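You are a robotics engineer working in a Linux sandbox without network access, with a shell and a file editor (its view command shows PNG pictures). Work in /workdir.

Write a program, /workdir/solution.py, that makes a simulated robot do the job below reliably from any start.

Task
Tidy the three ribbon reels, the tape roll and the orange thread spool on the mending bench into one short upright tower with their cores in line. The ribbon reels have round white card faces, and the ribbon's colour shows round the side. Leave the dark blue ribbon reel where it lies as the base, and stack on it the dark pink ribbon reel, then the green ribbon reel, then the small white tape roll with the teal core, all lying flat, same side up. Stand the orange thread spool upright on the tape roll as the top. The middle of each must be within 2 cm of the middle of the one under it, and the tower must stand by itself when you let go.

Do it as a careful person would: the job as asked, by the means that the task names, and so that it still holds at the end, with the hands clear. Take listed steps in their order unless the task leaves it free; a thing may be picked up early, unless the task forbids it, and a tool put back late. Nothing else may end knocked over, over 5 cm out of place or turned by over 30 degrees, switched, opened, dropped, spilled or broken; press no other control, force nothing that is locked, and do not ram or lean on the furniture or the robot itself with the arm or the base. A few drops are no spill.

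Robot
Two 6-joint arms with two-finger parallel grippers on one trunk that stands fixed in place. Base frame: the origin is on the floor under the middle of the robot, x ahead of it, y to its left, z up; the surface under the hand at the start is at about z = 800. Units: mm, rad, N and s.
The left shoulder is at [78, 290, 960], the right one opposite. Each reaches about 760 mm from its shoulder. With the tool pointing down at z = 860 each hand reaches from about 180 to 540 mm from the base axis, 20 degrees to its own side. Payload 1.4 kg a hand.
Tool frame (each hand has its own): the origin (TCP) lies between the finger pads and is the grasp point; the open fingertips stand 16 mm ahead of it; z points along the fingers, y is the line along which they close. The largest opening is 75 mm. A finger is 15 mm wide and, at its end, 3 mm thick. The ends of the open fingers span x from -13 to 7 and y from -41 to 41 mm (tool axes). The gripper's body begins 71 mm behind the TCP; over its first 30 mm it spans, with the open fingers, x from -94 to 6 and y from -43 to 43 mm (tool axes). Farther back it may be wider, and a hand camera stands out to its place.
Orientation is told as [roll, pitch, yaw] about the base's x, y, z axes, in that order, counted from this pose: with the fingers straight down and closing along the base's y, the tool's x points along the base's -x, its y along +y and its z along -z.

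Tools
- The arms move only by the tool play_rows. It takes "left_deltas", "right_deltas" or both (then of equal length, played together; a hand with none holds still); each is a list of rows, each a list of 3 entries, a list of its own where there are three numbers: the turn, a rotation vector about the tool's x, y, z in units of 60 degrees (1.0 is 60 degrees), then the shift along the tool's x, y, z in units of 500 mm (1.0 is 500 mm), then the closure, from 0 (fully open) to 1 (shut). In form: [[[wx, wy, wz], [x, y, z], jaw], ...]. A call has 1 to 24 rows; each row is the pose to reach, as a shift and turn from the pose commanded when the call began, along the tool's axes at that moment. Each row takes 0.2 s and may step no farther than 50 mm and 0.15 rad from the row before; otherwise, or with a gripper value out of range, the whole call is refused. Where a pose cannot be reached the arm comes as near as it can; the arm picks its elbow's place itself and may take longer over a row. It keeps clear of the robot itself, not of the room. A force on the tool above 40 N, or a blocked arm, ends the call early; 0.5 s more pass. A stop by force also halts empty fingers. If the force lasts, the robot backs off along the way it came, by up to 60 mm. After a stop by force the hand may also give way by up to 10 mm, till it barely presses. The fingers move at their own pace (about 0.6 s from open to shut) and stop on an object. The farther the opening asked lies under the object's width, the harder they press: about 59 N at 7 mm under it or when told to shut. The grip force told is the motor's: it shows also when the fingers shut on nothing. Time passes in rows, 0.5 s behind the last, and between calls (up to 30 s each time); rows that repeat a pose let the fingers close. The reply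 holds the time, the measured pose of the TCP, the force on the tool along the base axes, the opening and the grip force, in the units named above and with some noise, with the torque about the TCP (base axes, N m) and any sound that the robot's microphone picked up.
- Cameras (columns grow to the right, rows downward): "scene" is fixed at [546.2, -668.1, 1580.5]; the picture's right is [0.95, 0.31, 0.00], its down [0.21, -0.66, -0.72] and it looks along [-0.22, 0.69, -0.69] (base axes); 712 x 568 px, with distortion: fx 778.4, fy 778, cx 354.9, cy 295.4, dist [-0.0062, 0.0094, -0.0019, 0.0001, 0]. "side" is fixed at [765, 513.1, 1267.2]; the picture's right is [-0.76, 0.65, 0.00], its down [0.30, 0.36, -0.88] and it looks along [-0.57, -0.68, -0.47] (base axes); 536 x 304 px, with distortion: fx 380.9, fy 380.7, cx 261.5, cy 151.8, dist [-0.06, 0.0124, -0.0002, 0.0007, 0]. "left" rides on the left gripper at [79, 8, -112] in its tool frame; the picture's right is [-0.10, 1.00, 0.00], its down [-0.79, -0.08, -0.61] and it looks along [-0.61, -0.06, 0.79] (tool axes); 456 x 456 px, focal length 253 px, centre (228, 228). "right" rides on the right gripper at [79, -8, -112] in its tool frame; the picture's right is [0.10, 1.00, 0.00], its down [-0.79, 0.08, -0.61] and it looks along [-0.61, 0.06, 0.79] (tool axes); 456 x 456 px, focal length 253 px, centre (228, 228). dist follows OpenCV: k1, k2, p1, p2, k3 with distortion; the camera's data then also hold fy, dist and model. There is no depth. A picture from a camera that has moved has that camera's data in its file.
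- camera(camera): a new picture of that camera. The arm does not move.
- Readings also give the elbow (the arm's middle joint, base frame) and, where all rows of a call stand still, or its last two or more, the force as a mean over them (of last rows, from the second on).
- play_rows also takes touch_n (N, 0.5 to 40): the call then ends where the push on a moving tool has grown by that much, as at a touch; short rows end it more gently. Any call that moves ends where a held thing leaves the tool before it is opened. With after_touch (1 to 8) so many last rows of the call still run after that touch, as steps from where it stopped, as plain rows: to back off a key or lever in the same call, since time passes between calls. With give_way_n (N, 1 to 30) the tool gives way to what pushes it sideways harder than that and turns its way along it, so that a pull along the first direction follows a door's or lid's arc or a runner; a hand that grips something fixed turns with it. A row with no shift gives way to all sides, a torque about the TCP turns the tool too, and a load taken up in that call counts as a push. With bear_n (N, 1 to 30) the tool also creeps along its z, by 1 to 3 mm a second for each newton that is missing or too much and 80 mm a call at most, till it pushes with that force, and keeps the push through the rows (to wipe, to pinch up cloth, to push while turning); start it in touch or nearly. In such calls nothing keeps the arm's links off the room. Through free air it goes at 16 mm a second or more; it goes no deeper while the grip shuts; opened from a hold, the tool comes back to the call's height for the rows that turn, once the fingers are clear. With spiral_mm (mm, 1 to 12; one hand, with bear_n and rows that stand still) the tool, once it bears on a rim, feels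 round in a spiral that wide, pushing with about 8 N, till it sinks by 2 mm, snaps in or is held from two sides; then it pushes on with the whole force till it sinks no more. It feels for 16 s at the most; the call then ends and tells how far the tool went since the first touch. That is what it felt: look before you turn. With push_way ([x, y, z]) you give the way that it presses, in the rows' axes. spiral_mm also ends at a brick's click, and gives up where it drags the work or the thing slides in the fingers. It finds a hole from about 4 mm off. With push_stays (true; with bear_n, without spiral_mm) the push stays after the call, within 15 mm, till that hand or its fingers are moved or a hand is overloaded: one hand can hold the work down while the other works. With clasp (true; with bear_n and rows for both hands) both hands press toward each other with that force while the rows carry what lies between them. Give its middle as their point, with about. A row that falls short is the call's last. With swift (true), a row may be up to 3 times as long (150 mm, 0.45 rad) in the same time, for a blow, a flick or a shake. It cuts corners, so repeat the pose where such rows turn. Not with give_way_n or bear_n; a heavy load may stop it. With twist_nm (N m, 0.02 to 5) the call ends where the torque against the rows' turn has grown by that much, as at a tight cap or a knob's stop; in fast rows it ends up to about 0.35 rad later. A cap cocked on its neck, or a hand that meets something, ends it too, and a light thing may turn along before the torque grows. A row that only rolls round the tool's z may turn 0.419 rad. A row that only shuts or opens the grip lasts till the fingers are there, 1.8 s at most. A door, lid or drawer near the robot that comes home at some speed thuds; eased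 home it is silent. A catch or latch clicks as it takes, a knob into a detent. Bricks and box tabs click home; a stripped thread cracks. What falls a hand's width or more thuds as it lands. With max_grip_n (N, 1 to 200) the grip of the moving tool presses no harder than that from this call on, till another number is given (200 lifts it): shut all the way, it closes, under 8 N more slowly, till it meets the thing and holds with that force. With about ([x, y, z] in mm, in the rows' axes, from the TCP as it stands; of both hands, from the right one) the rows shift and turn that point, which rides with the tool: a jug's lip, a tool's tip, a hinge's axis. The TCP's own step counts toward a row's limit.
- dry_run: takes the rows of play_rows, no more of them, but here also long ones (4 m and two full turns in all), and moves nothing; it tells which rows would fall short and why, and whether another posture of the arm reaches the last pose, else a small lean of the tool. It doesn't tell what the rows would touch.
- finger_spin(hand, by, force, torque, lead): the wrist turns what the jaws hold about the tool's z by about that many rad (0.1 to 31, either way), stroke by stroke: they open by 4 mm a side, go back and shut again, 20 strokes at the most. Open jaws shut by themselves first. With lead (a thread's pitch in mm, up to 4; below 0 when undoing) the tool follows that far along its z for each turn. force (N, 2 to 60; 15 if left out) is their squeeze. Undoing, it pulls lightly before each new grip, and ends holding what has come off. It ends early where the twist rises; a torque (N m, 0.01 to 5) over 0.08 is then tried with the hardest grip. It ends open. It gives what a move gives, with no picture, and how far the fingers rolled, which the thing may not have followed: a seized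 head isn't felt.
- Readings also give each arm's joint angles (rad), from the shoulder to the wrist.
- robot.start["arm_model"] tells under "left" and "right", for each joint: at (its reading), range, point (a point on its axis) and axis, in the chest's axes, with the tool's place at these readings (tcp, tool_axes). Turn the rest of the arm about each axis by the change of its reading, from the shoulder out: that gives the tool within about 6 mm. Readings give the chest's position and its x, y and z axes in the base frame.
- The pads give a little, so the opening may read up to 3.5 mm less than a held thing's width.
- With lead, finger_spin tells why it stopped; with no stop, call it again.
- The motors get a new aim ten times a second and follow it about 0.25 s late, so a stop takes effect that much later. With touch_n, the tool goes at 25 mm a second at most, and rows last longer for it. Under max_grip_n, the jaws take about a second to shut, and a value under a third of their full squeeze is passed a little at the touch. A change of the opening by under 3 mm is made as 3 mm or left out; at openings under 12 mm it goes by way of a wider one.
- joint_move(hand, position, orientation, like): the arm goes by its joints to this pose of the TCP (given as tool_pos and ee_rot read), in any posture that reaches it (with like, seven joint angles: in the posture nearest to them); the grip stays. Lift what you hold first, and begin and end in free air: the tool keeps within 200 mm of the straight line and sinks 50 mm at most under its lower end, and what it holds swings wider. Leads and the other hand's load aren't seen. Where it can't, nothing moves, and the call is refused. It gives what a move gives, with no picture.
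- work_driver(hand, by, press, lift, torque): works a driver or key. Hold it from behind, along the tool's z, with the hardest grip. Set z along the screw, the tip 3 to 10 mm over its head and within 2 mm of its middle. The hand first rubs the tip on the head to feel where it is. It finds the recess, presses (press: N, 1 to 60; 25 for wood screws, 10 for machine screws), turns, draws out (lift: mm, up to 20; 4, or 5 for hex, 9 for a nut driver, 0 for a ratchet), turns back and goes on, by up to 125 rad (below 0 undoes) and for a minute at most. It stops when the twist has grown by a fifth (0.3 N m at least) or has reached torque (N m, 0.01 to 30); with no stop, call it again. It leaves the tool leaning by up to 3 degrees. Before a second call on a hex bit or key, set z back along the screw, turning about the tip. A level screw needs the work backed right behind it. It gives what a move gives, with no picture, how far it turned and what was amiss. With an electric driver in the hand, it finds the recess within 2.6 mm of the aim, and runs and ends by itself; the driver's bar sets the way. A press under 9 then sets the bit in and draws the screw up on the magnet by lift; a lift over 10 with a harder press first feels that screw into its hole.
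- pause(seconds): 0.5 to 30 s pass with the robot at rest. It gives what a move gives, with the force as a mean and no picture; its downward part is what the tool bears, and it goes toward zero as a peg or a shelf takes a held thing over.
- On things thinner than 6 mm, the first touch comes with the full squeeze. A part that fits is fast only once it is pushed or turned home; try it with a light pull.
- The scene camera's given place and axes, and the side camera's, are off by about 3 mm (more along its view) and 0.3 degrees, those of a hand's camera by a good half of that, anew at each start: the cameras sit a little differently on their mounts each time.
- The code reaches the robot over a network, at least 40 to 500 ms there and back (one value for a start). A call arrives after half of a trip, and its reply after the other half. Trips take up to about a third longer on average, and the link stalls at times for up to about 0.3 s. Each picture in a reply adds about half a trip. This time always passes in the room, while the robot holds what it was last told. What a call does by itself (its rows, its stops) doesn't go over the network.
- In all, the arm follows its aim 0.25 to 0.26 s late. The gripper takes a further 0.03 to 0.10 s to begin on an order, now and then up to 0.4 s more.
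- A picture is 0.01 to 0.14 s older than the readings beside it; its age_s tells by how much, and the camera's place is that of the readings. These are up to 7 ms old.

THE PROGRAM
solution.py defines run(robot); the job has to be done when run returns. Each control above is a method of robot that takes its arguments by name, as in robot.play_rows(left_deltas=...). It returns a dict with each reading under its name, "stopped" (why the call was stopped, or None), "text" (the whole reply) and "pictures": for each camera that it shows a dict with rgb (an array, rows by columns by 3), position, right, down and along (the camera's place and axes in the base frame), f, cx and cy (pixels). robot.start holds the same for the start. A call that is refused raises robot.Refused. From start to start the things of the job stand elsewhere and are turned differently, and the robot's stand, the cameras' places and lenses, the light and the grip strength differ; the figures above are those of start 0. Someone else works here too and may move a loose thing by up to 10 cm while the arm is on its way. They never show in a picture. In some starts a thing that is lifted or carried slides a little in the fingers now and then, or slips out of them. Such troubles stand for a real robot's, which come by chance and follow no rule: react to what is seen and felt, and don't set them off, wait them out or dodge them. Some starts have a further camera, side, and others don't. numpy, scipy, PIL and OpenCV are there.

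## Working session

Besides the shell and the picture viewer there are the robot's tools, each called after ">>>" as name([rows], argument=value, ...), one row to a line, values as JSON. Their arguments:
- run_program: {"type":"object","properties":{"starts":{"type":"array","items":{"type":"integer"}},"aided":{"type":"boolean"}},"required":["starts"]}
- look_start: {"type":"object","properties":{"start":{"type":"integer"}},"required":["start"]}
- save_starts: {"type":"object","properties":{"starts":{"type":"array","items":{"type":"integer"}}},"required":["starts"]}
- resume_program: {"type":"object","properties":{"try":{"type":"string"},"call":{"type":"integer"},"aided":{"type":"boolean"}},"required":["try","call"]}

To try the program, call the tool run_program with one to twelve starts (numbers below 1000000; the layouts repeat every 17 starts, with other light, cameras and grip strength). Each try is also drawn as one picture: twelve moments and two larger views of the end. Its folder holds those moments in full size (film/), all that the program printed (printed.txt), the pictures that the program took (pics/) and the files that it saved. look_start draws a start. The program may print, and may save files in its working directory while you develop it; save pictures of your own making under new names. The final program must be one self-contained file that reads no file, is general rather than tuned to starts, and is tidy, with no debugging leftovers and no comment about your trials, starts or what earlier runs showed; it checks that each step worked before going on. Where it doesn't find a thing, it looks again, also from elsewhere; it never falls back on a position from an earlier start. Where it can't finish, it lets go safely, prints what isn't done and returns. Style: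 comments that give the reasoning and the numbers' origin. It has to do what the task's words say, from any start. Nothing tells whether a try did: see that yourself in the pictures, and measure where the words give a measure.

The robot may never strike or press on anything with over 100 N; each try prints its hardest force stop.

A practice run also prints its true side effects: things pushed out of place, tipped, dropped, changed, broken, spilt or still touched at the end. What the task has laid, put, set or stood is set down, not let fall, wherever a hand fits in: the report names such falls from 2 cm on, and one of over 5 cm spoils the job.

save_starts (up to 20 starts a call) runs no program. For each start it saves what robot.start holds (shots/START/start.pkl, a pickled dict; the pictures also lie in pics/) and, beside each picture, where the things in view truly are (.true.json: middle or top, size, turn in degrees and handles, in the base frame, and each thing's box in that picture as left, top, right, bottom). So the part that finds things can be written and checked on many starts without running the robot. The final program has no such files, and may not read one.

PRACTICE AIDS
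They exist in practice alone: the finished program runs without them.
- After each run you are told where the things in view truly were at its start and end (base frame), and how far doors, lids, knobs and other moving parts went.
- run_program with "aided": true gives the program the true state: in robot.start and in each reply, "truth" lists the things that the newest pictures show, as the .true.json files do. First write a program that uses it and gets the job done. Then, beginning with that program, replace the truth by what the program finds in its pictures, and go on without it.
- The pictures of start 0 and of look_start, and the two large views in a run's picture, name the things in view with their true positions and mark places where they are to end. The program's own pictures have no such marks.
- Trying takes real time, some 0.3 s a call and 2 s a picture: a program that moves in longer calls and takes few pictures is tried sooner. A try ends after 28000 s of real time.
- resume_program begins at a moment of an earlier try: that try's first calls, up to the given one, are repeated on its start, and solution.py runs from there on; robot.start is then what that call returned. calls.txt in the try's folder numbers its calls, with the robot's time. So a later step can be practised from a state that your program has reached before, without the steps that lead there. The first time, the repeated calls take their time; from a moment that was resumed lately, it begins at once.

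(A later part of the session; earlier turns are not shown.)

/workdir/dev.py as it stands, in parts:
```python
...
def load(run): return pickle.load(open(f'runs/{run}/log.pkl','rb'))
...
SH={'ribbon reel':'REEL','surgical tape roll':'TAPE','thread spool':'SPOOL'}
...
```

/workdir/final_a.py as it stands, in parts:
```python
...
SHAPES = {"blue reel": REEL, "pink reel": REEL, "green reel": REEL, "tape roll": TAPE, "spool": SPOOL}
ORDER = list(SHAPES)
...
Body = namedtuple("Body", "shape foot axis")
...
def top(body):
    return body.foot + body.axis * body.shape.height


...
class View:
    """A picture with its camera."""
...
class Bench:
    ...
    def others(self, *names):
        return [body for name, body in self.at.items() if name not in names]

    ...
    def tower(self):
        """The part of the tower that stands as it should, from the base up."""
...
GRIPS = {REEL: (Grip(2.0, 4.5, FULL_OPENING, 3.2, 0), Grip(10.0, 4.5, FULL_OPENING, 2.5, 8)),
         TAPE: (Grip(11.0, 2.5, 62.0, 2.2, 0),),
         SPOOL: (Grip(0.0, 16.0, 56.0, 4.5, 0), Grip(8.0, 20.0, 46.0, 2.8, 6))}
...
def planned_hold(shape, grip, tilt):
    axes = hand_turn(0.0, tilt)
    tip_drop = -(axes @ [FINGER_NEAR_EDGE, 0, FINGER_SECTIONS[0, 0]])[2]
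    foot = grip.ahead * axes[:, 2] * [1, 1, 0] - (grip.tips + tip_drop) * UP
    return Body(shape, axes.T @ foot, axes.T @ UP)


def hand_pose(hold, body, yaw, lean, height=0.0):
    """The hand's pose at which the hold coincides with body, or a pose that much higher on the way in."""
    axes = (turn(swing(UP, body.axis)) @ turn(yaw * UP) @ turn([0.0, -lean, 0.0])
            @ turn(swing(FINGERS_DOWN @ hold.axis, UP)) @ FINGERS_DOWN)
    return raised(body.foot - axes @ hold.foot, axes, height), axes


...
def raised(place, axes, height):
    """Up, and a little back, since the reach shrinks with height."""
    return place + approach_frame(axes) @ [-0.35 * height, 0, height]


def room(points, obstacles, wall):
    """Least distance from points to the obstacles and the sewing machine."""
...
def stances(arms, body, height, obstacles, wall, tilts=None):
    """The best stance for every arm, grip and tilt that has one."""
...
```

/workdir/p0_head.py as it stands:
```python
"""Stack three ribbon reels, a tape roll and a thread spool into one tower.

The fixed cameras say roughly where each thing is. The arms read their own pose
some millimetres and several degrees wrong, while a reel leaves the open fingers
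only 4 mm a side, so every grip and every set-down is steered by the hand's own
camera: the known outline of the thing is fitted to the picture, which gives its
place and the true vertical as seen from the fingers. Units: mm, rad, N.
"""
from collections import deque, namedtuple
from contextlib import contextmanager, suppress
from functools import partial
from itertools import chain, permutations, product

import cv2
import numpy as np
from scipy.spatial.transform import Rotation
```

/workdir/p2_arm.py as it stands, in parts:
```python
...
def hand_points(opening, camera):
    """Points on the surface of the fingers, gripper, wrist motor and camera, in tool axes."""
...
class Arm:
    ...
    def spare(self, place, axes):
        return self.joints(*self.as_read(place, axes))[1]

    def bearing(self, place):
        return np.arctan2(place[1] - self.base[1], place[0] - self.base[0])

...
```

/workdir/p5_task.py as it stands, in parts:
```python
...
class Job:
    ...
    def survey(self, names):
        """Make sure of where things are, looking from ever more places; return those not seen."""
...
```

```bash
cd /workdir && cat p3_world.py; cat dev.py; cat t17.py; ls runs/015_start777001/pics | tail -70 | grep png | tr '\n' ' '; sed -n 70,100p runs/015_start777001/calls.txt
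```

```text
# ---------------------------------------------------------------- what lies where

# The part of the bench that is searched: all that the two arms can reach.
BENCH_MIDDLE, BENCH_SPAN = np.array([510.0, 0.0, BENCH_Z]), (300.0, 440.0)
# A true outline has three quarters of its points or more on edges, a chance one under 0.6.
GOOD_SUPPORT, FAIR_SUPPORT = 0.65, 0.5
# Directions of the ribbons' hues against their own white faces.
RIBBON_HUES = {"blue reel": unit(np.array([-0.2, 1.0])), "pink reel": np.array([1.0, 0.0]),
               "green reel": unit(np.array([-0.6, -1.0]))}
# How much redder than blue the thread is at least; wood comes to about 0.6.
THREAD_HUE = 0.8
# The task allows 20 mm between the middles; the rest is kept for the error of measuring.
IN_LINE = 13.0


def is_real(view, found, others=()):
    """Whether a fitted outline is well supported and has the thing's colours."""
    body = found.body
    if found.support < GOOD_SUPPORT or found.count < (20 if body.shape is TAPE else 28):
        return False
    if body.shape is SPOOL:
        colours = side_colours(view, body, others)[0]
        return len(colours) > 0 and hue(np.median(colours, axis=0)) @ [1, -1] > THREAD_HUE
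    white = face_colour(view, body, 0.78 * body.shape.radius, others)
    if white is None or hue(white) @ [1, -1] > 0.4:
        return False
    core = face_colour(view, body, 0.25 * body.shape.radius, others)
    return body.shape is REEL or (core is not None and hue(core, white)[0] < -0.15)


def ribbon_votes(view, body, others=()):
    """How much a reel looks like each of the three; about 0.4 for the right one in a clear view."""
    colours, area = side_colours(view, body, others)
    if body.shape is not REEL or not len(colours):
        return np.zeros(len(REELS))
    white = face_colour(view, body, 0.78 * REEL.radius, others)
    # A covered face leaves the lamp's usual warm white to compare with.
    tint = hue(np.median(colours, axis=0), np.array([186.0, 180.0, 170.0]) if white is None else white)
    return np.array([tint @ RIBBON_HUES[name] for name in REELS]) * min(1.0, area / 80)


def ribbon_name(view, body, others):
    """The reel whose ribbon a body shows, or None where that is not clear."""
    votes = ribbon_votes(view, body, others)
    return REELS[int(np.argmax(votes))] if votes.max() > 0.2 else None


def locate(view, body, others, span, slack, lean, ribbon=None):
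    """The best fit of a body that is expected within span of where it is given.

    Reels on one another look alike but for their colour; with ribbon, only that one counts.
    """
    def best_of(shifts, best):
        fits = [fit(view, body, slack, lean, others, 3.0, shift) for shift in shifts]
        fits = [found for found in fits if np.linalg.norm(found.body.foot - body.foot) < 1.5 * span
                and (ribbon not in REELS or ribbon_name(view, found.body, others) == ribbon)]
        return max([best] + fits, key=lambda found: found.count * found.support)

    best = best_of([0.0, *likely_shifts(view, body, others, 1.5 * span, 3)], Fit(body, 0.0, 0))
    if view.by_hand and best.support < 0.9:
        # An outline of the wrong size may cling to one side of the thing: try it nearer and farther.
        sight = unit(middle(best.body) - view.eye)
        aside = unit(np.cross(sight, UP))
        best = best_of([best.body.foot - body.foot + depth * sight + step * aside
                        for depth, step in product((-10, 10), (-2, 2))], best)
    return best


def camera_doubt(view):
    """Slack and lean for a thing on a known level: a hand camera is unsure of height and vertical."""
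    return ((15, 15, 8), 0.06) if view.by_hand else ((10, 10, 0.3), 0.003)


def sightings(view, shape, level, centre, span, others):
    """Upright things of a shape on a level, within span (x, y) of centre."""
    bodies = []
    for foot in likely_places(view, shape.marks, level, centre, span, 6):
        found = fit(view, Body(shape, foot, UP), *camera_doubt(view), others)
        if is_real(view, found, others) and all(apart(found.body.foot, b.foot) > shape.radius for b in bodies):
            bodies.append(found.body)
    return bodies


def dropped_to_bench(body, eye):
    """A body slid along the line of sight until its lowest edge lies on the bench."""
    sight = middle(body) - eye
    return body._replace(foot=body.foot + sight * (BENCH_Z + extent(body)[1] - middle(body)[2]) / sight[2])


def end_for_end(body):
    return Body(body.shape, top(body), -body.axis)


def lying_spool(view, others):
    """The spool lying on its side, or None."""
    fits = []
    for foot in likely_places(view, [Mark(SPOOL.radius, 5.0, 30.0, ORANGE)], BENCH_Z, BENCH_MIDDLE, BENCH_SPAN, 12):
        centre = foot + SPOOL.radius * UP
        if hue(view.sample(view.project(centre)[None, None])[0, 0]) @ [1, -1] > THREAD_HUE:
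            fits += [locate(view, Body(SPOOL, centre - axis * SPOOL.height / 2, axis), others, 30, (20, 20, 1), 0.1)
                     for axis in ring(20)[:10]]
    fits = [found for found in fits if is_real(view, found, others) and abs(found.body.axis[2]) < 0.2]
    if not fits:
        return None
    body = max(fits, key=lambda found: found.count * found.support).body
    axis = unit(body.axis * [1, 1, 0])
    facing = body if (view.eye - middle(body)) @ axis > 0 else end_for_end(body)
    # The top has a grey dot in its middle; the foot is blank.
    dot, card = (face_colour(view, facing, radius, others) for radius in (1.0, 8.0))
    axis *= np.sign(axis @ facing.axis) * (1 if dot is None or card is None or dot[0] < 0.93 * card[0] else -1)
    return Body(SPOOL, middle(body) - axis * SPOOL.height / 2, axis)


def leaning_disc(view, name, others):
    """A reel or the tape roll that leans on another thing or stands on its edge, or None."""
    shape = SHAPES[name]
    blob = Mark(shape.radius, 5.0, shape.radius + 15, WHITE)
    fits = []
    for foot in likely_places(view, [blob], BENCH_Z, BENCH_MIDDLE, BENCH_SPAN, 12):
        centre = foot + blob.level * UP
        if not view.shows(centre[None], others)[0]:
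            continue
        for lean, spoke in product(np.radians([25, 55, 85]), ring(12)):
            axis = turn(lean * spoke) @ UP
            guess = dropped_to_bench(Body(shape, centre - axis * shape.height / 2, axis), view.eye)
            found = fit(view, guess, (10, 10, 3), 0.2, others, 8.0)
            if is_real(view, found, others) and (name not in REELS or ribbon_name(view, found.body, others) == name):
                fits.append(found)
    return max(fits, key=lambda found: found.count * found.support ** 2).body if fits else None


def standing_on(level, body):
    return Body(body.shape, np.r_[body.foot[:2], level], UP)


def rests_on(upper, lower):
    return (upper.foot[2] > lower.foot[2] + 5
            and apart(middle(upper), middle(lower)) < upper.shape.radius + lower.shape.radius - 4)


def clash(a, b):
    """Whether two bodies would have to be partly in the same place."""
    return (apart(middle(a), middle(b)) < 0.7 * (a.shape.radius + b.shape.radius)
            and abs(middle(a)[2] - middle(b)[2]) < 0.4 * (a.shape.height + b.shape.height))


def is_wood(view, points):
    """Wood is much redder than it is blue (0.6 and more); the cream sewing machine is not (under 0.35)."""
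    seen = view.shows(points.reshape(-1, 3)).reshape(points.shape[:2])
    return seen & (hue(view.sample(view.project(points))) @ [1, -1] > 0.48)


def bare_bench_end(view):
    """How far ahead bare wood is seen in front of the sewing machine, which spans the middle."""
    xs, ys = np.arange(400.0, 900.0, 2.0), np.arange(-140.0, 141.0, 10.0)
    wood = is_wood(view, np.stack(np.meshgrid(xs, ys, [BENCH_Z]), axis=-1)[:, :, 0])
    wood = cv2.erode(wood.astype(np.uint8), np.ones((1, 3), np.uint8)) > 0
    ends = []
    for line in wood:
        bare = xs[line]
        # Wood that shows again after a gap as deep as the machine lies behind it.
        breaks = np.flatnonzero(np.diff(bare) > 150)
        if len(bare):
            ends.append(bare[breaks[0]] if len(breaks) else bare[-1])
    return float(np.percentile(ends, 60)) if len(ends) > 8 else 0.0


class Bench:
    """Where the things are that no hand holds, in the frame of the first fixed camera."""

    def __init__(self, views):
        self.at = {}
        ends = [bare_bench_end(view) for view in views]
        # Nothing tall stands nearer than this x: the sewing machine's front. The first view
        # shares its error with the things' places; another counts where it sees farther.
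        self.wall = max([ends[0] - 3] + [end - 15 for end in ends[1:]])

    def others(self, *names):
        return [body for name, body in self.at.items() if name not in names]

    def pile(self, name):
        """A thing and all that it rests on, from the top down."""
        under = [other for other, body in self.at.items() if rests_on(self.at[name], body)]
        return [name] + sorted(under, key=lambda other: -self.at[other].foot[2])

    def uppermost(self, name):
        """The highest thing that rests on a thing, or the thing itself."""
        return max((other for other in self.at if name in self.pile(other)),
                   key=lambda other: self.at[other].foot[2])

    def stacked(self, names):
        """Those that were last seen on another thing. Up there they look much like things on the bench behind."""
        return [self.at[name] for name in names if name in self.at and len(self.pile(name)) > 1]

    def tower(self):
        """The part of the tower that stands as it should, from the base up."""
        names, level = [], BENCH_Z
        for name in ORDER:
            body = self.at.get(name)
            if body is None or not is_upright(body) or abs(body.foot[2] - level) > 4:
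                break
            if names and apart(body.foot, self.at[names[-1]].foot) > IN_LINE:
                break
            names.append(name)
            level += body.shape.height
        return names

    def foreseen(self, name):
        """What will be there when a thing's turn comes: the tower under it, its place, the later things."""
        index, bodies = ORDER.index(name), []
        foot = np.r_[self.at[ORDER[0]].foot[:2], BENCH_Z]
        for member in ORDER[:index + 1]:
            bodies.append(Body(SHAPES[member], foot, UP))
            foot = top(bodies[-1])
        return bodies[:-1], bodies[-1], self.others(*ORDER[:index + 1])

    def free_spots(self, shape):
        """Places for a thing on the open bench, which begins 400 mm before the sewing machine."""
        spots = [Body(shape, np.array([x, y, BENCH_Z]), UP)
                 for x in np.arange(self.wall - 300, min(self.wall - 70, 600), 45) for y in np.arange(-150, 200, 50)]
        return [spot for spot in spots if room(spot.foot[None], self.others(), np.inf) > shape.radius + 35]

    # ---- keeping up with the pictures

    def seen_shift(self, view, name, span):
        """How far from its believed place a picture shows a thing; None unless it shows it near there."""
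        body, others = self.at[name], self.others(*(other for other in self.at if name in self.pile(other)))
        slack, lean = camera_doubt(view)
        found = locate(view, body, others, span, slack, lean if is_upright(body) else 0.08,
                       name if view.by_hand else None)
        if is_real(view, found, others) and ribbon_name(view, found.body, others) in (None, name):
            return found.body.foot - body.foot
        return None

    def camera_error(self, view):
        """How far a fixed camera shows everything from where the first one has it: up to 25 mm."""
        shifts = [self.seen_shift(view, name, 20) for name in self.at]
        return np.median([shift for shift in shifts if shift is not None] or [np.zeros(3)], axis=0)

    def survey(self, views, names, may_have_fallen=False):
        """Check the named things against the views and search for those that are gone; return the unseen."""
        lost, looked = list(names), []
        for view in views:
            looked.append(view)
            span = 16 if view.by_hand else 8
            # From the top down: a thing that is still up there vouches for those under it.
            for name in sorted(self.at, key=lambda name: -self.at[name].foot[2]):
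                if name in lost and self.seen_shift(view, name, span) is not None:
                    lost = [other for other in lost if other not in self.pile(name)]
            if not lost:
                break
        for search in [self.search_piles, self.search_tops, self.search_bench] + [self.search_fallen] * may_have_fallen:
            if lost:
                found = search(looked, lost)
                self.at.update(found)
                lost = [name for name in lost if name not in found]
        self.wall = max([self.wall] + [body.foot[0] + body.shape.radius + 5 for body in self.others()])
        return lost

    def search_piles(self, views, lost):
        """A pile that has been moved as a whole."""
        for name in lost:
            if name not in self.at or self.uppermost(name) != name or len(self.pile(name)) < 2:
                continue
            pile = self.pile(name)
            upper, others = self.at[name], self.others(*pile)
            for view in views:
                for body in sightings(view, upper.shape, upper.foot[2], upper.foot, (130, 130), others):
                    moved = [self.at[member]._replace(foot=self.at[member].foot + (body.foot - upper.foot) * [1, 1, 0])
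                             for member in pile]
                    found = locate(view, moved[-1], others + moved[:-1], 6, *camera_doubt(view), pile[-1])
                    if found.support >= GOOD_SUPPORT and found.count >= 15:
                        return dict(zip(pile, moved))
        return {}

    def search_tops(self, views, lost):
        """A thing that has come to lie flat on another."""
        for name, under in permutations(ORDER, 2):
            if name not in lost or under not in self.at or not is_upright(self.at[under]):
                continue
            lower, others = self.at[under], self.others(name)
            if self.uppermost(under) not in (under, name):
                continue
            for view in views:
                for body in sightings(view, SHAPES[name], top(lower)[2], lower.foot, [lower.shape.radius] * 2, others):
                    body = standing_on(top(lower)[2], body)
                    found = locate(view, lower, self.others(name, under) + [body], 10, *camera_doubt(view), under)
                    if (found.support >= GOOD_SUPPORT and found.count >= 15
                            and (name not in REELS or ribbon_name(view, body, others) == name)):
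                        return {member: self.at[member] for member in self.pile(under)} | {name: body}
        return {}

    def search_bench(self, views, lost):
        """Things that stand on the bench itself; the small ones first, as they may hide a ribbon."""
        found = {}
        for shape in (SPOOL, TAPE, REEL):
            names = [name for name in lost if SHAPES[name] is shape]
            known = self.others(*lost) + list(found.values()) + self.stacked(lost)
            entries = []
            for view in views if names else ():
                bodies = [body for body in sightings(view, shape, BENCH_Z, BENCH_MIDDLE, BENCH_SPAN, known)
                          if not any(clash(body, other) for other in known)]
                for body in bodies:
                    around = known + [other for other in bodies if other is not body]
                    if ribbon_name(view, body, around) not in names + [None]:
                        continue
                    votes = ribbon_votes(view, body, around)
                    same = [entry for entry in entries if apart(entry[0].foot, body.foot) < shape.radius + 15]
                    if same:
                        same[0][1] += votes
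                    else:
                        entries.append([standing_on(BENCH_Z, body), votes])

            def suits(name, entry):
                return -0.3 if entry is None else entry[1][REELS.index(name)] if name in REELS else 0.0

            best = max(permutations(entries + [None] * len(names), len(names)),
                       key=lambda choice: sum(map(suits, names, choice)))
            found.update({name: entry[0] for name, entry in zip(names, best) if entry})
        return found

    def search_fallen(self, views, lost):
        found = {}
        for name, view in product(lost, views):
            if name not in found:
                others = self.others(*lost) + list(found.values()) + self.stacked(lost)
                body = lying_spool(view, others) if SHAPES[name] is SPOOL else leaning_disc(view, name, others)
                if body:
                    found[name] = dropped_to_bench(body, view.eye)
        return found



import pickle,numpy as np,cv2
np.set_printoptions(precision=2,suppress=True,linewidth=200)
def load(run): return pickle.load(open(f'runs/{run}/log.pkl','rb'))
def pics(log,names=('left','right')):
    last=log[0][2]
    for n,k,r in log:
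        if 'time_s' in r: last=r
        for c,p in r.get('pictures',{}).items():
            if c in names: yield c,p,last,r.get('truth')
def sheet(ims,cols,path,scale=1):
    ims=list(ims); h=max(i.shape[0] for i in ims); w=max(i.shape[1] for i in ims)
    ims=[cv2.copyMakeBorder(i,0,h-i.shape[0],0,w-i.shape[1],cv2.BORDER_CONSTANT) for i in ims]
    while len(ims)%cols: ims.append(np.zeros_like(ims[0]))
    a=np.vstack([np.hstack(ims[i:i+cols]) for i in range(0,len(ims),cols)])
    if scale!=1: a=cv2.resize(a,None,fx=scale,fy=scale,interpolation=cv2.INTER_CUBIC if scale>1 else cv2.INTER_AREA)
    cv2.imwrite(path,np.ascontiguousarray(a[:,:,::-1]))
import json,lib as L
SH={'ribbon reel':'REEL','surgical tape roll':'TAPE','thread spool':'SPOOL'}
def bodies(truth):
    out=[]
    for t in truth:
        if t['name'] in SH:
            s=getattr(L,SH[t['name']]); out.append((L.Body(s,np.array([*t['centre'][:2],t['foot_top_z'][0]],float),L.UP),t))
    return out
def draw(view,bs,sc=2,img=None,col=(255,0,255),others=()):
    im=cv2.resize(np.clip(view.rgb,0,255).astype(np.uint8),None,fx=sc,fy=sc,interpolation=cv2.INTER_CUBIC) if img is None else img
    for b in bs:
        e=L.match_edges(view,b,others,2.)
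        if e is None: continue
        for p,o,c in zip(view.project(e[0]),e[2],e[3]):
            cv2.circle(im,tuple(np.round((p+.5)*sc-.5).astype(int).tolist()),1,col if abs(o)<1 and c>.06 else (255,0,0),-1)
    return im
# plan feasibility with one thing moved by up to 100 mm at a random stage
from dev import *
import sys,time,copy
from multiprocessing import Pool
class R:
    Refused=KeyError
    def __init__(s,st): s.start=st
def one(s):
    rng=np.random.default_rng(s); j=L.Job(R(pickle.load(open(f'shots/{s}/start.pkl','rb')))); b=j.bench; at0=dict(b.at); out=[]; N=0
    for k in range(10):
        b.at=dict(at0); who=L.ORDER[k%5]; stage=rng.integers(1,max(L.ORDER.index(who),1)+1); moved=None; o=[]
        for _ in range(12):
            if b.tower()==L.ORDER: break
            if moved is None and len(b.tower())>=stage:
                for _ in range(200):
                    p=b.at[who].foot+L.turn(rng.uniform(0,6.3)*L.UP)[:,0]*rng.uniform(50,100)
                    if p[0]>b.wall-370 and L.room(p[None],b.others(who),b.wall)>b.at[who].shape.radius+15: break
                moved=p; b.at[who]=b.at[who]._replace(foot=p)
            n,may=L.next_move(j.arms,b); p,spot=L.plan_move(j.arms,b,n,may)
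            if not p: o.append('NONE '+n); break
            o.append('%s%s c%d%s'%(n[0],p.arm.hand[0],p.cost,'>' if spot else ''))
            b.at[n]=spot or L.Body(L.SHAPES[n],L.top(b.at[b.tower()[-1]]),L.UP)
        if b.tower()!=L.ORDER: out.append((s,who,int(stage),at0[who].foot[:2].round().tolist(),moved[:2].round().tolist(),'base',b.at['blue reel'].foot[:2].round().tolist(),round(b.wall),o))
    return out
if __name__=='__main__':
    n=0
    for out in Pool(2).imap_unordered(one,range(17)):
        for o in out: print(*o,flush=True); n+=1
    print(n,'of 170')
082_left.png 085_left.png 087_left.png 091_left.png 093_left.png 096_left.png 098_left.png 101_left.png 102_scene.png 103_side.png 111_right.png 117_scene.png 118_side.png 119_scene.png 120_scene.png 121_scene.png 122_scene.png 123_scene.png 124_scene.png 125_scene.png 126_scene.png 127_scene.png 128_scene.png 129_scene.png 130_scene.png 131_scene.png 132_scene.png 133_scene.png 134_scene.png 135_scene.png 136_scene.png 137_scene.png 138_scene.png 139_scene.png 140_scene.png 70 118.4 s play_rows
71 118.8 s camera
72 120.8 s play_rows
73 121.1 s camera
74 124.5 s play_rows
75 126.4 s play_rows
76 126.7 s camera
77 132.3 s play_rows
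78 132.7 s camera
79 134.8 s play_rows
80 135.1 s camera
81 137.1 s play_rows
82 137.4 s camera
83 139.3 s play_rows
84 141.3 s play_rows
85 141.6 s camera
86 142.1 s camera
87 142.6 s camera
88 149.3 s play_rows
89 152.3 s play_rows
90 153.3 s joint_move
91 160.1 s play_rows
92 163.5 s play_rows
93 163.7 s camera
94 166.7 s play_rows
95 172.4 s play_rows
96 175.6 s play_rows
97 176.6 s joint_move
98 176.9 s camera
99 177.3 s camera
100 179.4 s camera
```

View /workdir/runs/015_start777001/film.png

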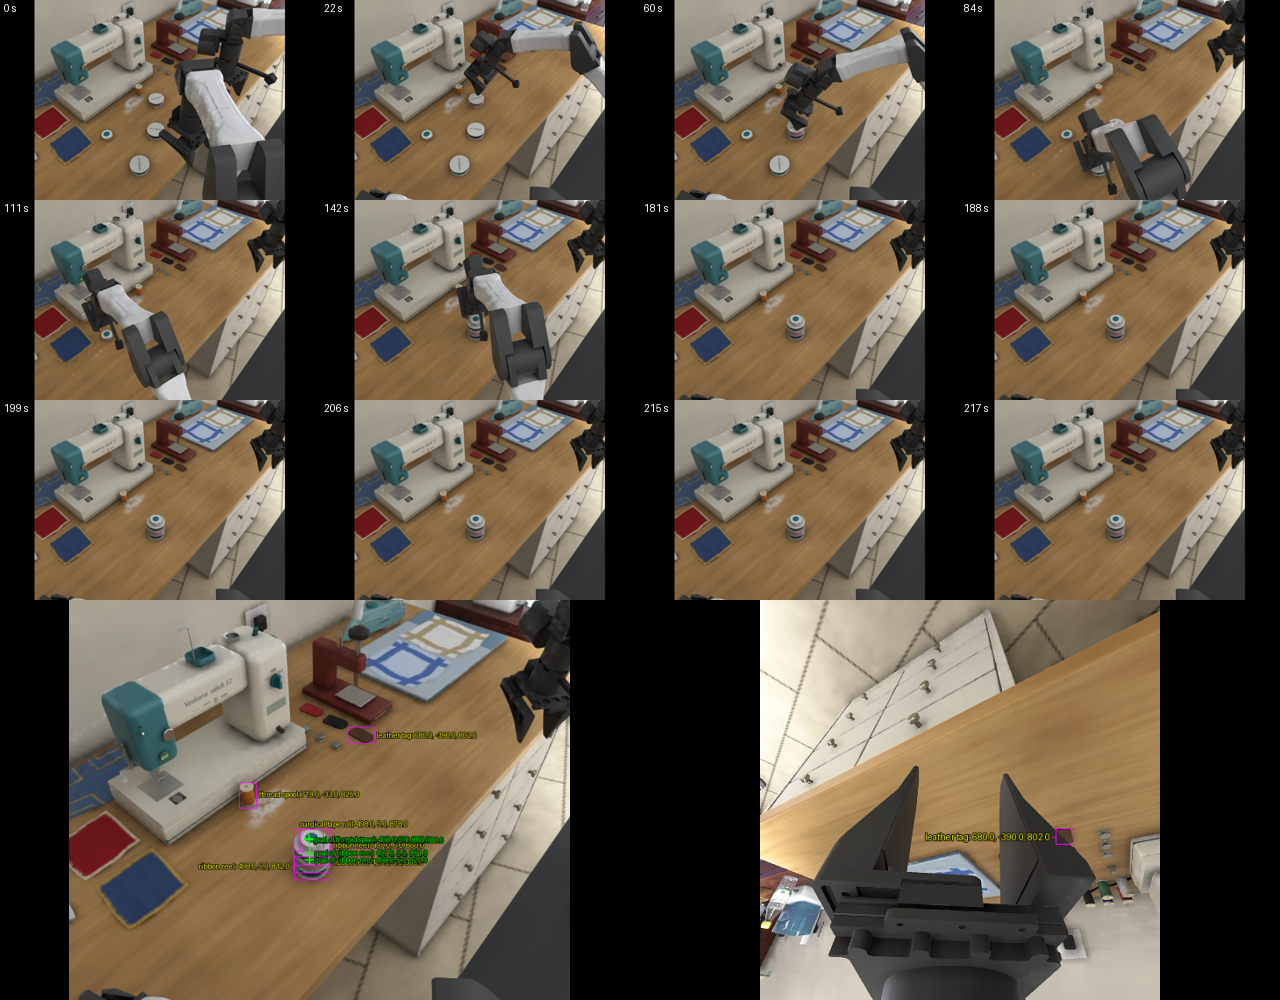

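>>> save_starts(starts=[777001])

```text
shots/777001: start.pkl, pics/000_scene.true.json, pics/000_right.true.json, pics/000_left.true.json, pics/000_side.true.json
```

```bash
cd /workdir && cat runs/015_start777001/pics/117_scene.json; echo; cat runs/015_start777001/pics/111_right.json; echo; cat build.sh; cat final.py; cat p1_vision.py | head -150
```

```text
{"position": [110.8, 415.1, 1546.7], "right": [-0.7515, -0.6598, 0.0], "down": [-0.472, 0.5376, -0.6988], "along": [0.461, -0.5251, -0.7154], "f": 674.5, "cx": 354.9, "cy": 295.4, "fy": 674.2, "dist": [-0.0062, 0.0094, -0.0019, 0.0001, 0], "model": "radial", "age_s": 0.03}
{"position": [549.4, -160.4, 909.8], "right": [-0.3112, 0.9431, -0.1168], "down": [-0.0342, 0.1117, 0.9932], "along": [0.9497, 0.313, -0.0025], "f": 253.1, "cx": 228.0, "cy": 228.0, "age_s": 0.039}
#!/bin/bash
# lib.py: all parts, for offline tests;  solution.py: the parts plus whatever is named
cat p0_head.py p1_vision.py p2_*.py p3_*.py p4_*.py p5_*.py 2>/dev/null > lib.py
cat lib.py "$@" > solution.py
# build the clean solution.py from the parts
import re
s=''.join(open(f).read().strip('\n')+'\n\n\n' for f in ('p0_head.py','p1_vision.py','p2_arm.py','p3_world.py','p4_plan.py','p5_task.py'))
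s=re.sub(r'def note\(\*words\):\n.*\n\n\n','',s)
s=re.sub(r'(?m)^ +note\(.*\n','',s)
s=re.sub(r'\n{4,}','\n\n\n',s).rstrip('\n')+'\n'
open('solution.py','w').write(s)
BENCH_Z = 800.0
UP = np.array([0.0, 0.0, 1.0])

# ---------------------------------------------------------------- geometry

def unit(v):
    return v / np.linalg.norm(v)


def turn(vector):
    return Rotation.from_rotvec(vector).as_matrix()


def turn_vector(matrix):
    return Rotation.from_matrix(matrix).as_rotvec()


def swing(a, b):
    """Rotation vector of the shortest turn from direction a to direction b."""
    normal = np.cross(a, b)
    sine = np.linalg.norm(normal)
    return normal * np.arctan2(sine, a @ b) / sine if sine > 1e-9 else np.zeros(3)


def apart(a, b):
    """Distance as seen from above."""
    return float(np.hypot(a[0] - b[0], a[1] - b[1]))


def steps_to(start, goal, step, angle, least=1):
    """Poses from start (left out) to goal, at most step mm and angle rad apart."""
    shift, rotation = goal[0] - start[0], turn_vector(goal[1] @ start[1].T)
    count = max(int(max(np.linalg.norm(shift) / step, np.linalg.norm(rotation) / angle)) + 1, least)
    return [(start[0] + shift * part, turn(rotation * part) @ start[1]) for part in np.arange(1, count + 1) / count]


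def angle_between(a, b):
    return np.linalg.norm(turn_vector(a @ b.T))


def ring(count):
    angles = np.arange(count) * 2 * np.pi / count
    return np.stack([np.cos(angles), np.sin(angles), np.zeros(count)], axis=1)


# ---------------------------------------------------------------- the things

# A cue is an amount made of red, green and blue, and whether a part has more (+1) or less (-1)
# of it than its surroundings. Wood is poor in blue, so blue marks white card. The blue and
# green ribbons lack red; the pink one has less green than its red would suggest. The thread
# has a quarter as much blue as red, less than anything round it, also in the hand's shadow.
Cue = namedtuple("Cue", "amount sign")
WHITE = Cue(lambda r, g, b: b, 1)
RIBBON = Cue(lambda r, g, b: np.minimum(r, 1.6 * g - 0.6 * r), -1)
THREAD = Cue(lambda r, g, b: b - 0.25 * r, -1)
ORANGE = Cue(lambda r, g, b: r - (g + b) / 2, 1)
TEAL = DARK = Cue(lambda r, g, b: r, -1)

# Every thing is a set of coaxial cylinders, measured in close pictures; heights
# count from its underside. A mark is a level circle across which a cue changes,
# given by a radius safely inside it and one safely outside: enough to search by.
Part = namedtuple("Part", "radius low high cue")
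Mark = namedtuple("Mark", "level inner outer cue")
Shape = namedtuple("Shape", "radius height parts marks")
REEL = Shape(34.0, 24.0,
             (Part(33.6, 22.4, 23.6, WHITE), Part(28.4, 2.1, 22.4, RIBBON), Part(33.6, 0.4, 1.5, WHITE)),
             (Mark(24.0, 27.0, 40.0, WHITE),))
TAPE = Shape(21.0, 13.0,
             (Part(20.7, 0.0, 11.6, WHITE), Part(11.55, 12.2, 12.2, TEAL)),
             (Mark(12.0, 6.0, 16.0, TEAL), Mark(12.0, 16.0, 28.0, WHITE)))
SPOOL = Shape(15.0, 50.0,
              (Part(14.2, 46.7, 49.6, WHITE), Part(13.0, 4.6, 46.7, THREAD), Part(14.8, 1.5, 2.7, WHITE)),
              (Mark(50.0, 9.0, 20.0, WHITE), Mark(18.0, 5.0, 24.0, ORANGE)))

# From the base upward.
SHAPES = {"blue reel": REEL, "pink reel": REEL, "green reel": REEL, "tape roll": TAPE, "spool": SPOOL}
ORDER = list(SHAPES)
REELS = ORDER[:3]

# A thing in space: the middle of its underside and the direction of its core.
Body = namedtuple("Body", "shape foot axis")


def middle(body):
    return body.foot + body.axis * body.shape.height / 2


def top(body):
    return body.foot + body.axis * body.shape.height


def is_upright(body):
    return body.axis[2] > np.cos(np.radians(6))


def extent(body):
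    """Radius and half height of an upright cylinder round a body."""
    upright, lying = abs(body.axis[2]), np.hypot(*body.axis[:2])
    radius, half = body.shape.radius, body.shape.height / 2
    return np.hypot(radius, half * lying), half * upright + radius * lying


def hull(shape):
    return Part(shape.radius, 0.0, shape.height, None)


def outline(body, part, eye):
    """Points on a part's outline as seen from eye, and the outline's direction there."""
    spokes = ring(int(np.clip(2 * part.radius, 28, 64))) @ turn(swing(UP, body.axis)).T
    rise = (eye - body.foot) @ body.axis
    aside = eye - body.foot - rise * body.axis
    facing = spokes @ aside > part.radius
    points, directions = [], []
    for level, cap_seen in ((part.high, rise > part.high), (part.low, rise < part.low)):
        rim = spokes[facing != cap_seen]
        points.append(body.foot + level * body.axis + part.radius * rim)
        directions.append(np.cross(body.axis, rim))
    distance = np.linalg.norm(aside)
    if distance > part.radius:
        levels = np.arange(part.low + 3, part.high - 2, 3.0)
        for sign in (-1, 1):
            spoke = turn(sign * np.arccos(part.radius / distance) * body.axis) @ aside / distance
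            points.append(body.foot + part.radius * spoke + np.outer(levels, body.axis))
            directions.append(np.tile(body.axis, (len(levels), 1)))
    return np.vstack(points), np.vstack(directions)


def behind(body, part, eye, points, margin):
    """Which points a part, widened by margin, hides from eye."""
    rays = points - eye
    rise, climb = (eye - body.foot) @ body.axis, rays @ body.axis
    aside, drift = eye - body.foot - rise * body.axis, rays - np.outer(climb, body.axis)
    a, b = np.sum(drift ** 2, axis=1) + 1e-9, drift @ aside
    square = b ** 2 - a * (aside @ aside - (part.radius + margin) ** 2)
    root = np.sqrt(np.maximum(square, 0))
    climb = np.where(np.abs(climb) < 1e-9, 1e-9, climb)
    ends = np.sort([(part.low - rise) / climb, (part.high - rise) / climb], axis=0)
    enter = np.maximum(np.maximum((-b - root) / a, ends[0]), 0)
    leave = np.minimum((-b + root) / a, ends[1])
    return (square > 0) & (enter < leave) & (enter < 1 - 1.0 / np.linalg.norm(rays, axis=1))


# ---------------------------------------------------------------- pictures

class View:
    """A picture with its camera."""

    by_hand = False
    # Things in a hand, which hide part of the picture.
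    carried = ()
```

```bash
cd /workdir && md5sum solution.py final_a.py && cat > t18.py <<'EOF'
from dev import *
import time
class R:
    Refused=KeyError
    def __init__(s,st): s.start=st
def pic(run,n):
    p=json.load(open(f'runs/{run}/pics/{n}.json')); p={k:(np.array(v) if isinstance(v,list) else v) for k,v in p.items()}
    p['rgb']=cv2.imread(f'runs/{run}/pics/{n}.png')[:,:,::-1].copy(); return p
if __name__=='__main__':
    j=L.Job(R(pickle.load(open('shots/777001/start.pkl','rb')))); b=j.bench
    print('wall',b.wall,{n:x.foot.round() for n,x in b.at.items()})
    for t in json.load(open('shots/777001/pics/000_scene.true.json')):
        print(t if 'sew' in t['name'] or t['name'] in SH else t['name'])
    for n in L.ORDER[1:4]:
        b.at[n]=L.Body(L.SHAPES[n],L.top(b.at[b.tower()[-1]]),L.UP)
    del b.at['spool']
    print(b.survey([L.View(pic('015_start777001','117_scene'))],['spool']), b.at['spool'].foot,b.wall)
    for a in j.arms: print(a.hand,a.base,a.upper,a.fore,a.link,a.wrist,a.shoulder_out)
    body=b.at['spool']
    for a in j.arms:
      for grip in L.GRIPS[L.SPOOL]:
        for tilt in np.radians([40,45,50,55,60,65]):
            hold=L.planned_hold(L.SPOOL,grip,tilt); hand=L.hand_points(grip.opening,a.camera); br=a.bearing(body.foot)
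            row=[]
            for dy in (-20,-10,0,10,20,30):
                place,axes=L.hand_pose(hold,body,br+np.radians(dy),0)
                pts=hand@axes.T; stops=np.linspace(place,L.raised(place,axes,65),4)
                row.append('%4.0f/%4.0f b%3.0f w%3.0f'%(a.spare(stops[0],axes),a.spare(stops[-1],axes),place[2]+pts[hand[:,2]<-40,2].min()-800,L.room(np.vstack(stops[:,None]+pts),b.others('spool'),b.wall)))
            print(a.hand,grip.ahead,round(np.degrees(tilt)),' | '.join(row))
EOF
cat p0_head.py p1_vision.py p2_arm.py p3_world.py p4_plan.py p5_task.py > lib.py; python3 t18.py
```

```text
21c9e2deab5e1e8af30fcadea154bb44  solution.py
21c9e2deab5e1e8af30fcadea154bb44  final_a.py
wall 747.0 {'spool': array([ 703., -119.,  800.]), 'tape roll': array([631., 131., 800.]), 'blue reel': array([498.,  -5., 800.]), 'pink reel': array([ 611., -133.,  800.]), 'green reel': array([440., 144., 800.])}Traceback (most recent call last):
  File "/workdir/t18.py", line 13, in <module>
    print(t if 'sew' in t['name'] or t['name'] in SH else t['name'])
                        ~^^^^^^^^
TypeError: string indices must be integers, not 'str'
```

```bash
cd /workdir && python3 - <<'EOF'
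import json
d=json.load(open('shots/777001/pics/000_scene.true.json')); print(type(d), list(d)[:5])
for k in d:
    if isinstance(d[k],list):
        for t in d[k]: print({a:b for a,b in t.items() if a in('name','centre','size','turn')})
EOF
sed -i "/for t in json.load/,+1d" t18.py; python3 t18.py
```

```text
<class 'dict'> ['time_s', 'things']
{'name': 'ribbon reel', 'centre': [610.0, -123.0, 812.0], 'size': [68.0, 65.0, 24.0]}
{'name': 'ribbon reel', 'centre': [498.0, 5.0, 812.0], 'size': [68.0, 65.0, 24.0]}
{'name': 'ribbon reel', 'centre': [441.0, 153.0, 812.0], 'size': [68.0, 65.0, 24.0]}
{'name': 'surgical tape roll', 'centre': [631.0, 140.0, 806.0], 'size': [42.0, 42.0, 13.0]}
{'name': 'thread spool', 'centre': [701.0, -109.0, 825.0], 'size': [30.0, 29.0, 50.0]}
wall 747.0 {'spool': array([ 703., -119.,  800.]), 'tape roll': array([631., 131., 800.]), 'blue reel': array([498.,  -5., 800.]), 'pink reel': array([ 611., -133.,  800.]), 'green reel': array([440., 144., 800.])}
[] [720.74 -42.8  800.  ] 747.0
left [ 59.8 300.  960. ] 264.04925676850524 252.23720978475797 74.04523583687316 [ -44.01    0.06 -166.32] 19.990497742677654
right [  59.8 -300.   960. ] 263.9791847854675 252.2578244574388 74.01847399231258 [ -43.97    0.01 -166.3 ] 20.000249998437514
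left 0.0 40 -108/-100 b 51 w-26 | -103/ -93 b 51 w-23 | -101/ -91 b 51 w-18 | -103/ -93 b 51 w-12 | -108/-100 b 51 w -4 | -117/-111 b 51 w -0
left 0.0 45  -90/ -81 b 37 w-20 |  -83/ -73 b 37 w-16 |  -81/ -71 b 37 w-10 |  -83/ -73 b 37 w -3 |  -90/ -81 b 37 w  5 | -100/ -94 b 37 w  9
left 0.0 50  -72/ -62 b 24 w-13 |  -65/ -54 b 24 w -8 |  -63/ -51 b 24 w -3 |  -65/ -54 b 24 w  1 |  -72/ -62 b 24 w  6 |  -83/ -76 b 24 w  9
left 0.0 55  -56/ -44 b 11 w -8 |  -48/ -35 b 11 w -6 |  -46/ -32 b 11 w -3 |  -48/ -35 b 11 w  1 |  -56/ -44 b 11 w  6 |  -68/ -59 b 11 w  8
left 0.0 60  -41/ -28 b -3 w -8 |  -33/ -18 b -3 w -6 |  -30/ -15 b -3 w -3 |  -33/ -18 b -3 w  1 |  -41/ -28 b -3 w  5 |  -54/ -43 b -3 w  8
left 0.0 65  -27/ -13 b-16 w -8 |  -19/  -3 b-16 w -6 |  -17/   1 b-16 w -3 |  -19/  -3 b-16 w  1 |  -27/ -12 b-16 w  5 |  -41/ -29 b-16 w  8
left 8.0 40 -104/ -97 b 55 w-19 |  -98/ -90 b 55 w-16 |  -96/ -87 b 55 w-12 |  -98/ -90 b 55 w -6 | -104/ -97 b 55 w  1 | -113/-108 b 55 w  5
left 8.0 45  -85/ -77 b 41 w-12 |  -78/ -69 b 41 w -8 |  -76/ -66 b 41 w -3 |  -78/ -69 b 41 w  4 |  -85/ -77 b 41 w 11 |  -96/ -90 b 41 w 15
left 8.0 50  -67/ -58 b 28 w -5 |  -60/ -49 b 28 w -0 |  -57/ -46 b 28 w  5 |  -60/ -49 b 28 w  9 |  -67/ -58 b 28 w 13 |  -79/ -72 b 28 w 15
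left 8.0 55  -50/ -40 b 15 w -0 |  -42/ -30 b 15 w  2 |  -40/ -27 b 15 w  5 |  -42/ -30 b 15 w  9 |  -50/ -39 b 15 w  5 |  -63/ -55 b 15 w 15
left 8.0 60  -35/ -22 b  1 w  0 |  -26/ -12 b  1 w  2 |  -24/  -9 b  1 w  5 |  -26/ -12 b  1 w  9 |  -35/ -22 b  1 w  6 |  -48/ -39 b  1 w 14
left 8.0 65  -21/  -7 b-12 w  0 |  -12/   4 b-12 w  2 |   -9/   7 b-12 w  5 |  -12/   4 b-12 w  9 |  -21/  -7 b-12 w  0 |  -35/ -24 b-12 w 11
right 0.0 40  -73/ -66 b 52 w  1 |  -68/ -59 b 52 w -8 |  -66/ -57 b 52 w-15 |  -68/ -59 b 52 w-20 |  -73/ -66 b 52 w-24 |  -82/ -78 b 52 w-26
right 0.0 45  -55/ -47 b 39 w 10 |  -48/ -39 b 39 w  2 |  -46/ -37 b 39 w -6 |  -48/ -39 b 39 w-12 |  -55/ -47 b 39 w-17 |  -65/ -60 b 39 w-21
right 0.0 50  -37/ -28 b 25 w  9 |  -30/ -20 b 25 w  4 |  -28/ -17 b 25 w -0 |  -30/ -20 b 25 w -4 |  -37/ -28 b 25 w-10 |  -48/ -42 b 25 w-15
right 0.0 55  -21/ -10 b 12 w  9 |  -13/  -1 b 12 w  4 |  -11/   2 b 12 w -1 |  -13/  -1 b 12 w -4 |  -21/ -10 b 12 w -7 |  -33/ -25 b 12 w -9
right 0.0 60   -6/   7 b -2 w  9 |    2/  16 b -2 w  4 |    5/  20 b -2 w -1 |    2/  16 b -2 w -4 |   -6/   7 b -2 w -7 |  -19/  -9 b -2 w -9
right 0.0 65    8/  22 b-15 w  9 |   16/  32 b-15 w  3 |   19/  36 b-15 w -1 |   16/  32 b-15 w -5 |    8/  22 b-15 w -7 |   -6/   6 b-15 w -9
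right 8.0 40  -69/ -63 b 56 w  6 |  -63/ -56 b 56 w -1 |  -61/ -53 b 56 w -8 |  -63/ -56 b 56 w-13 |  -69/ -63 b 56 w-17 |  -79/ -75 b 56 w-19
right 8.0 45  -50/ -43 b 43 w 16 |  -44/ -35 b 43 w  8 |  -41/ -32 b 43 w  1 |  -44/ -35 b 43 w -5 |  -50/ -43 b 43 w-10 |  -61/ -56 b 43 w-13
right 8.0 50  -32/ -24 b 29 w 16 |  -25/ -15 b 29 w 11 |  -22/ -12 b 29 w  7 |  -25/ -15 b 29 w  4 |  -32/ -24 b 29 w -2 |  -44/ -38 b 29 w -7
right 8.0 55  -15/  -5 b 16 w 16 |   -7/   4 b 16 w 11 |   -5/   8 b 16 w  7 |   -7/   4 b 16 w  4 |  -15/  -5 b 16 w  1 |  -28/ -21 b 16 w -1
right 8.0 60    0/  12 b  2 w 16 |    9/  22 b  2 w 11 |   12/  26 b  2 w  7 |    9/  22 b  2 w  4 |    0/  12 b  2 w  1 |  -13/  -5 b  2 w -1
right 8.0 65   14/  28 b-11 w 16 |   23/  38 b-11 w 11 |   26/  42 b-11 w  8 |   23/  38 b-11 w  4 |   14/  28 b-11 w  1 |   -0/  11 b-11 w -1
```

```bash
cd /workdir && grep -h "Setback" runs/0*/printed.txt | sed 's/[0-9.]\+/N/g' | sort | uniq -c | sort -rn | head -20
cat > t19.py <<'EOF'
from t18 import *
from multiprocessing import Pool
import sys
G=L.Grip
SETS={'old':(L.GRIPS[L.SPOOL][:2],56),
      'one':(L.GRIPS[L.SPOOL][:2]+(G(10.,32.,42.,2.5,14),),66),
      'two':(L.GRIPS[L.SPOOL][:2]+(G(8.,28.,46.,2.8,12),G(11.,36.,42.,2.2,22)),66)}
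def one(k):
    j=L.Job(R(pickle.load(open('shots/777001/start.pkl','rb')))); b=j.bench
    for n in L.ORDER[1:4]: b.at[n]=L.Body(L.SHAPES[n],L.top(b.at[b.tower()[-1]]),L.UP)
    L.GRIPS[L.SPOOL]=SETS[k][0]; T=np.radians(np.arange(45,SETS[k][1],5)); out=[k]
    for x in (700,710,720,730):
        row=[]
        for y in range(-120,121,30):
            body=L.Body(L.SPOOL,np.array([x,y,800.]),L.UP)
            s=L.stances(j.arms,body,65,b.others('spool'),b.wall,T)
            if s:
                key=min(s,key=lambda q:s[q].cost+q[1].cost); row.append('%2d/%2d c%2d'%(key[1].tips,round(np.degrees(key[2])),s[key].cost+key[1].cost))
            else: row.append('    --   ')
        out.append('%d '%x+' | '.join(row))
    return '\n'.join(out)
if __name__=='__main__':
    for o in Pool(2).imap(one,list(SETS)): print(o,flush=True)
EOF
python3 t19.py
```

```text
     25 Setback: no hand can bring the spool to its place
      6 Setback: the spool is not where it was
      2     raise Setback(f"the {name} is not where it was")
      1 Setback: the tape roll is not where it was
      1 Setback: the green reel is not where it was
      1 <run_path>NSetback: the pink reel is not where it was
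      1 <run_path>NSetback: the fingers did not get down beside the spool
      1 <run_path>NSetback: the blue reel is not where it was
old
700 16/50 c 0 | 16/55 c 5 | 16/55 c 6 | 20/55 c11 |     --    | 20/55 c12 | 16/55 c 7 | 16/50 c 5 | 16/50 c 0
710 16/55 c 5 | 16/55 c 6 | 20/55 c10 | 20/55 c19 |     --    | 20/55 c19 | 20/55 c11 | 16/55 c 7 | 16/55 c 6
720 20/55 c 9 | 20/55 c13 | 20/55 c24 |     --    |     --    |     --    | 20/55 c24 | 20/55 c13 | 20/55 c 9
730 20/55 c25 |     --    |     --    |     --    |     --    |     --    |     --    |     --    | 20/55 c25
one
700 16/50 c 0 | 16/55 c 5 | 16/55 c 6 | 20/55 c11 | 32/60 c18 | 20/55 c12 | 16/55 c 7 | 16/50 c 5 | 16/50 c 0
710 16/55 c 5 | 16/55 c 6 | 20/55 c10 | 32/60 c17 | 32/60 c23 | 32/60 c18 | 20/55 c11 | 16/55 c 7 | 16/55 c 6
720 20/55 c 9 | 20/55 c13 | 32/60 c17 | 32/60 c24 |     --    | 32/60 c24 | 32/60 c18 | 20/55 c13 | 20/55 c 9
730 32/60 c25 | 32/60 c28 | 32/60 c34 |     --    |     --    |     --    | 32/60 c34 | 32/60 c28 | 32/60 c25
two
700 16/50 c 0 | 16/55 c 5 | 16/55 c 6 | 20/55 c11 | 28/60 c20 | 20/55 c12 | 16/55 c 7 | 16/50 c 5 | 16/50 c 0
710 16/55 c 5 | 16/55 c 6 | 20/55 c10 | 20/55 c19 | 28/60 c26 | 20/55 c19 | 20/55 c11 | 16/55 c 7 | 16/55 c 6
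720 20/55 c 9 | 20/55 c13 | 28/60 c20 | 28/60 c26 | 36/65 c38 | 28/60 c27 | 28/60 c21 | 20/55 c13 | 20/55 c 9
730 20/55 c25 | 28/60 c31 | 36/65 c36 | 36/65 c39 |     --    | 36/65 c40 | 36/65 c37 | 28/60 c31 | 20/55 c25
```

```bash
cd /workdir && grep -l "is not where it was" runs/0*/printed.txt | while read f; do echo $f $(grep -h "Setback:" $f | sort | uniq -c | tr '\n' ';' | cut -c1-200); done; ls runs | tr '\n' ' '; echo; python3 - <<'EOF'
import json
for s in range(17):
    d={}
    import glob
    for f in glob.glob(f'shots/{s}/pics/*.true.json'):
        for t in json.load(open(f))['things']:
            if t['name'] in('ribbon reel','surgical tape roll','thread spool'): d[tuple(t['centre'][:2])]=t['name'][:2]
    print(s,' '.join('%s(%d,%d)'%(n,*p) for p,n in sorted(d.items(),key=lambda q:q[1])))
EOF
```

```text
runs/004_start0/printed.txt 1 <run_path>.Setback: the pink reel is not where it was;
runs/004_start5/printed.txt 1 <run_path>.Setback: the blue reel is not where it was;
runs/006_start9/printed.txt 1 Setback: the tape roll is not where it was;
runs/008_start33/printed.txt 1 Setback: the green reel is not where it was;
runs/014_start7003/printed.txt 1 Setback: the spool is not where it was;
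runs/014_start7010/printed.txt 1 Setback: the spool is not where it was;
runs/015_start333333/printed.txt 1 Setback: the spool is not where it was;
runs/015_start7015/printed.txt 1 Setback: the spool is not where it was;
runs/015_start7016/printed.txt 1 Setback: the spool is not where it was;
runs/015_start777001/printed.txt 23 Setback: no hand can bring the spool to its place; 1 Setback: the spool is not where it was;
002_start0 003_start14 003_start5 003_start9 004_start0 004_start5 005_start0 005_start2 005_start5 006_start11 006_start13 006_start2 006_start8 006_start9 007_start1 007_start12 007_start13 007_start3 007_start4 007_start9 008_start17 008_start19 008_start22 008_start23 008_start24 008_start25 008_start27 008_start28 008_start31 008_start32 008_start33 009_start33 009_start34 009_start36 009_start39 009_start40 009_start42 009_start44 010_start1001 010_start2002 010_start3003 010_start4004 010_start5005 010_start52 010_start54 010_start55 010_start60 010_start6006 010_start63 010_start64 011_start71 011_start72 011_start73 011_start74 011_start77 011_start79 012_start88 012_start89 012_start90 012_start94 013_start88 013_start89 013_start90 013_start94 014_start7001 014_start7002 014_start7003 014_start7004 014_start7005 014_start7006 014_start7007 014_start7008 014_start7009 014_start7010 014_start7011 014_start7012 015_start250007 015_start333333 015_start480021 015_start612345 015_start7013 015_start7014 015_start7015 015_start7016 015_start7017 015_start777001 015_start81234 015_start905318 
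0 ri(382,-164) ri(572,57) ri(335,121) su(486,142) th(526,-29)
1 ri(417,-60) ri(526,-7) ri(430,237) su(550,154) th(692,-112)
2 ri(439,-94) ri(613,-87) ri(395,206) su(564,187) th(536,-56)
3 ri(478,-200) ri(572,-49) ri(404,167) su(646,143) th(594,-191)
4 ri(329,-105) ri(458,48) ri(463,258) su(557,199) th(454,-145)
5 ri(347,-151) ri(342,37) ri(445,153) su(417,240) th(506,-87)
6 ri(343,-67) ri(457,-38) ri(288,132) su(594,46) th(556,-53)
7 ri(341,-122) ri(562,-27) ri(348,192) su(544,182) th(493,-59)
8 ri(406,-177) ri(461,-7) ri(332,173) su(613,139) th(606,-17)
9 ri(356,-114) ri(517,123) ri(385,182) su(606,140) th(540,41)
10 ri(461,-220) ri(494,-21) ri(339,-37) su(429,94) th(588,-134)
11 ri(535,-103) ri(542,-10) ri(559,113) su(641,120) th(662,19)
12 ri(473,-102) ri(644,38) ri(457,182) su(706,221) th(625,-36)
13 ri(537,-41) ri(641,12) ri(438,113) su(629,94) th(668,-109)
14 ri(407,-151) ri(559,55) ri(357,61) su(492,217) th(586,-30)
15 ri(456,-71) ri(570,-42) ri(379,162) su(588,181) th(441,-203)
16 ri(610,-123) ri(498,5) ri(441,153) su(631,140) th(701,-109)
```

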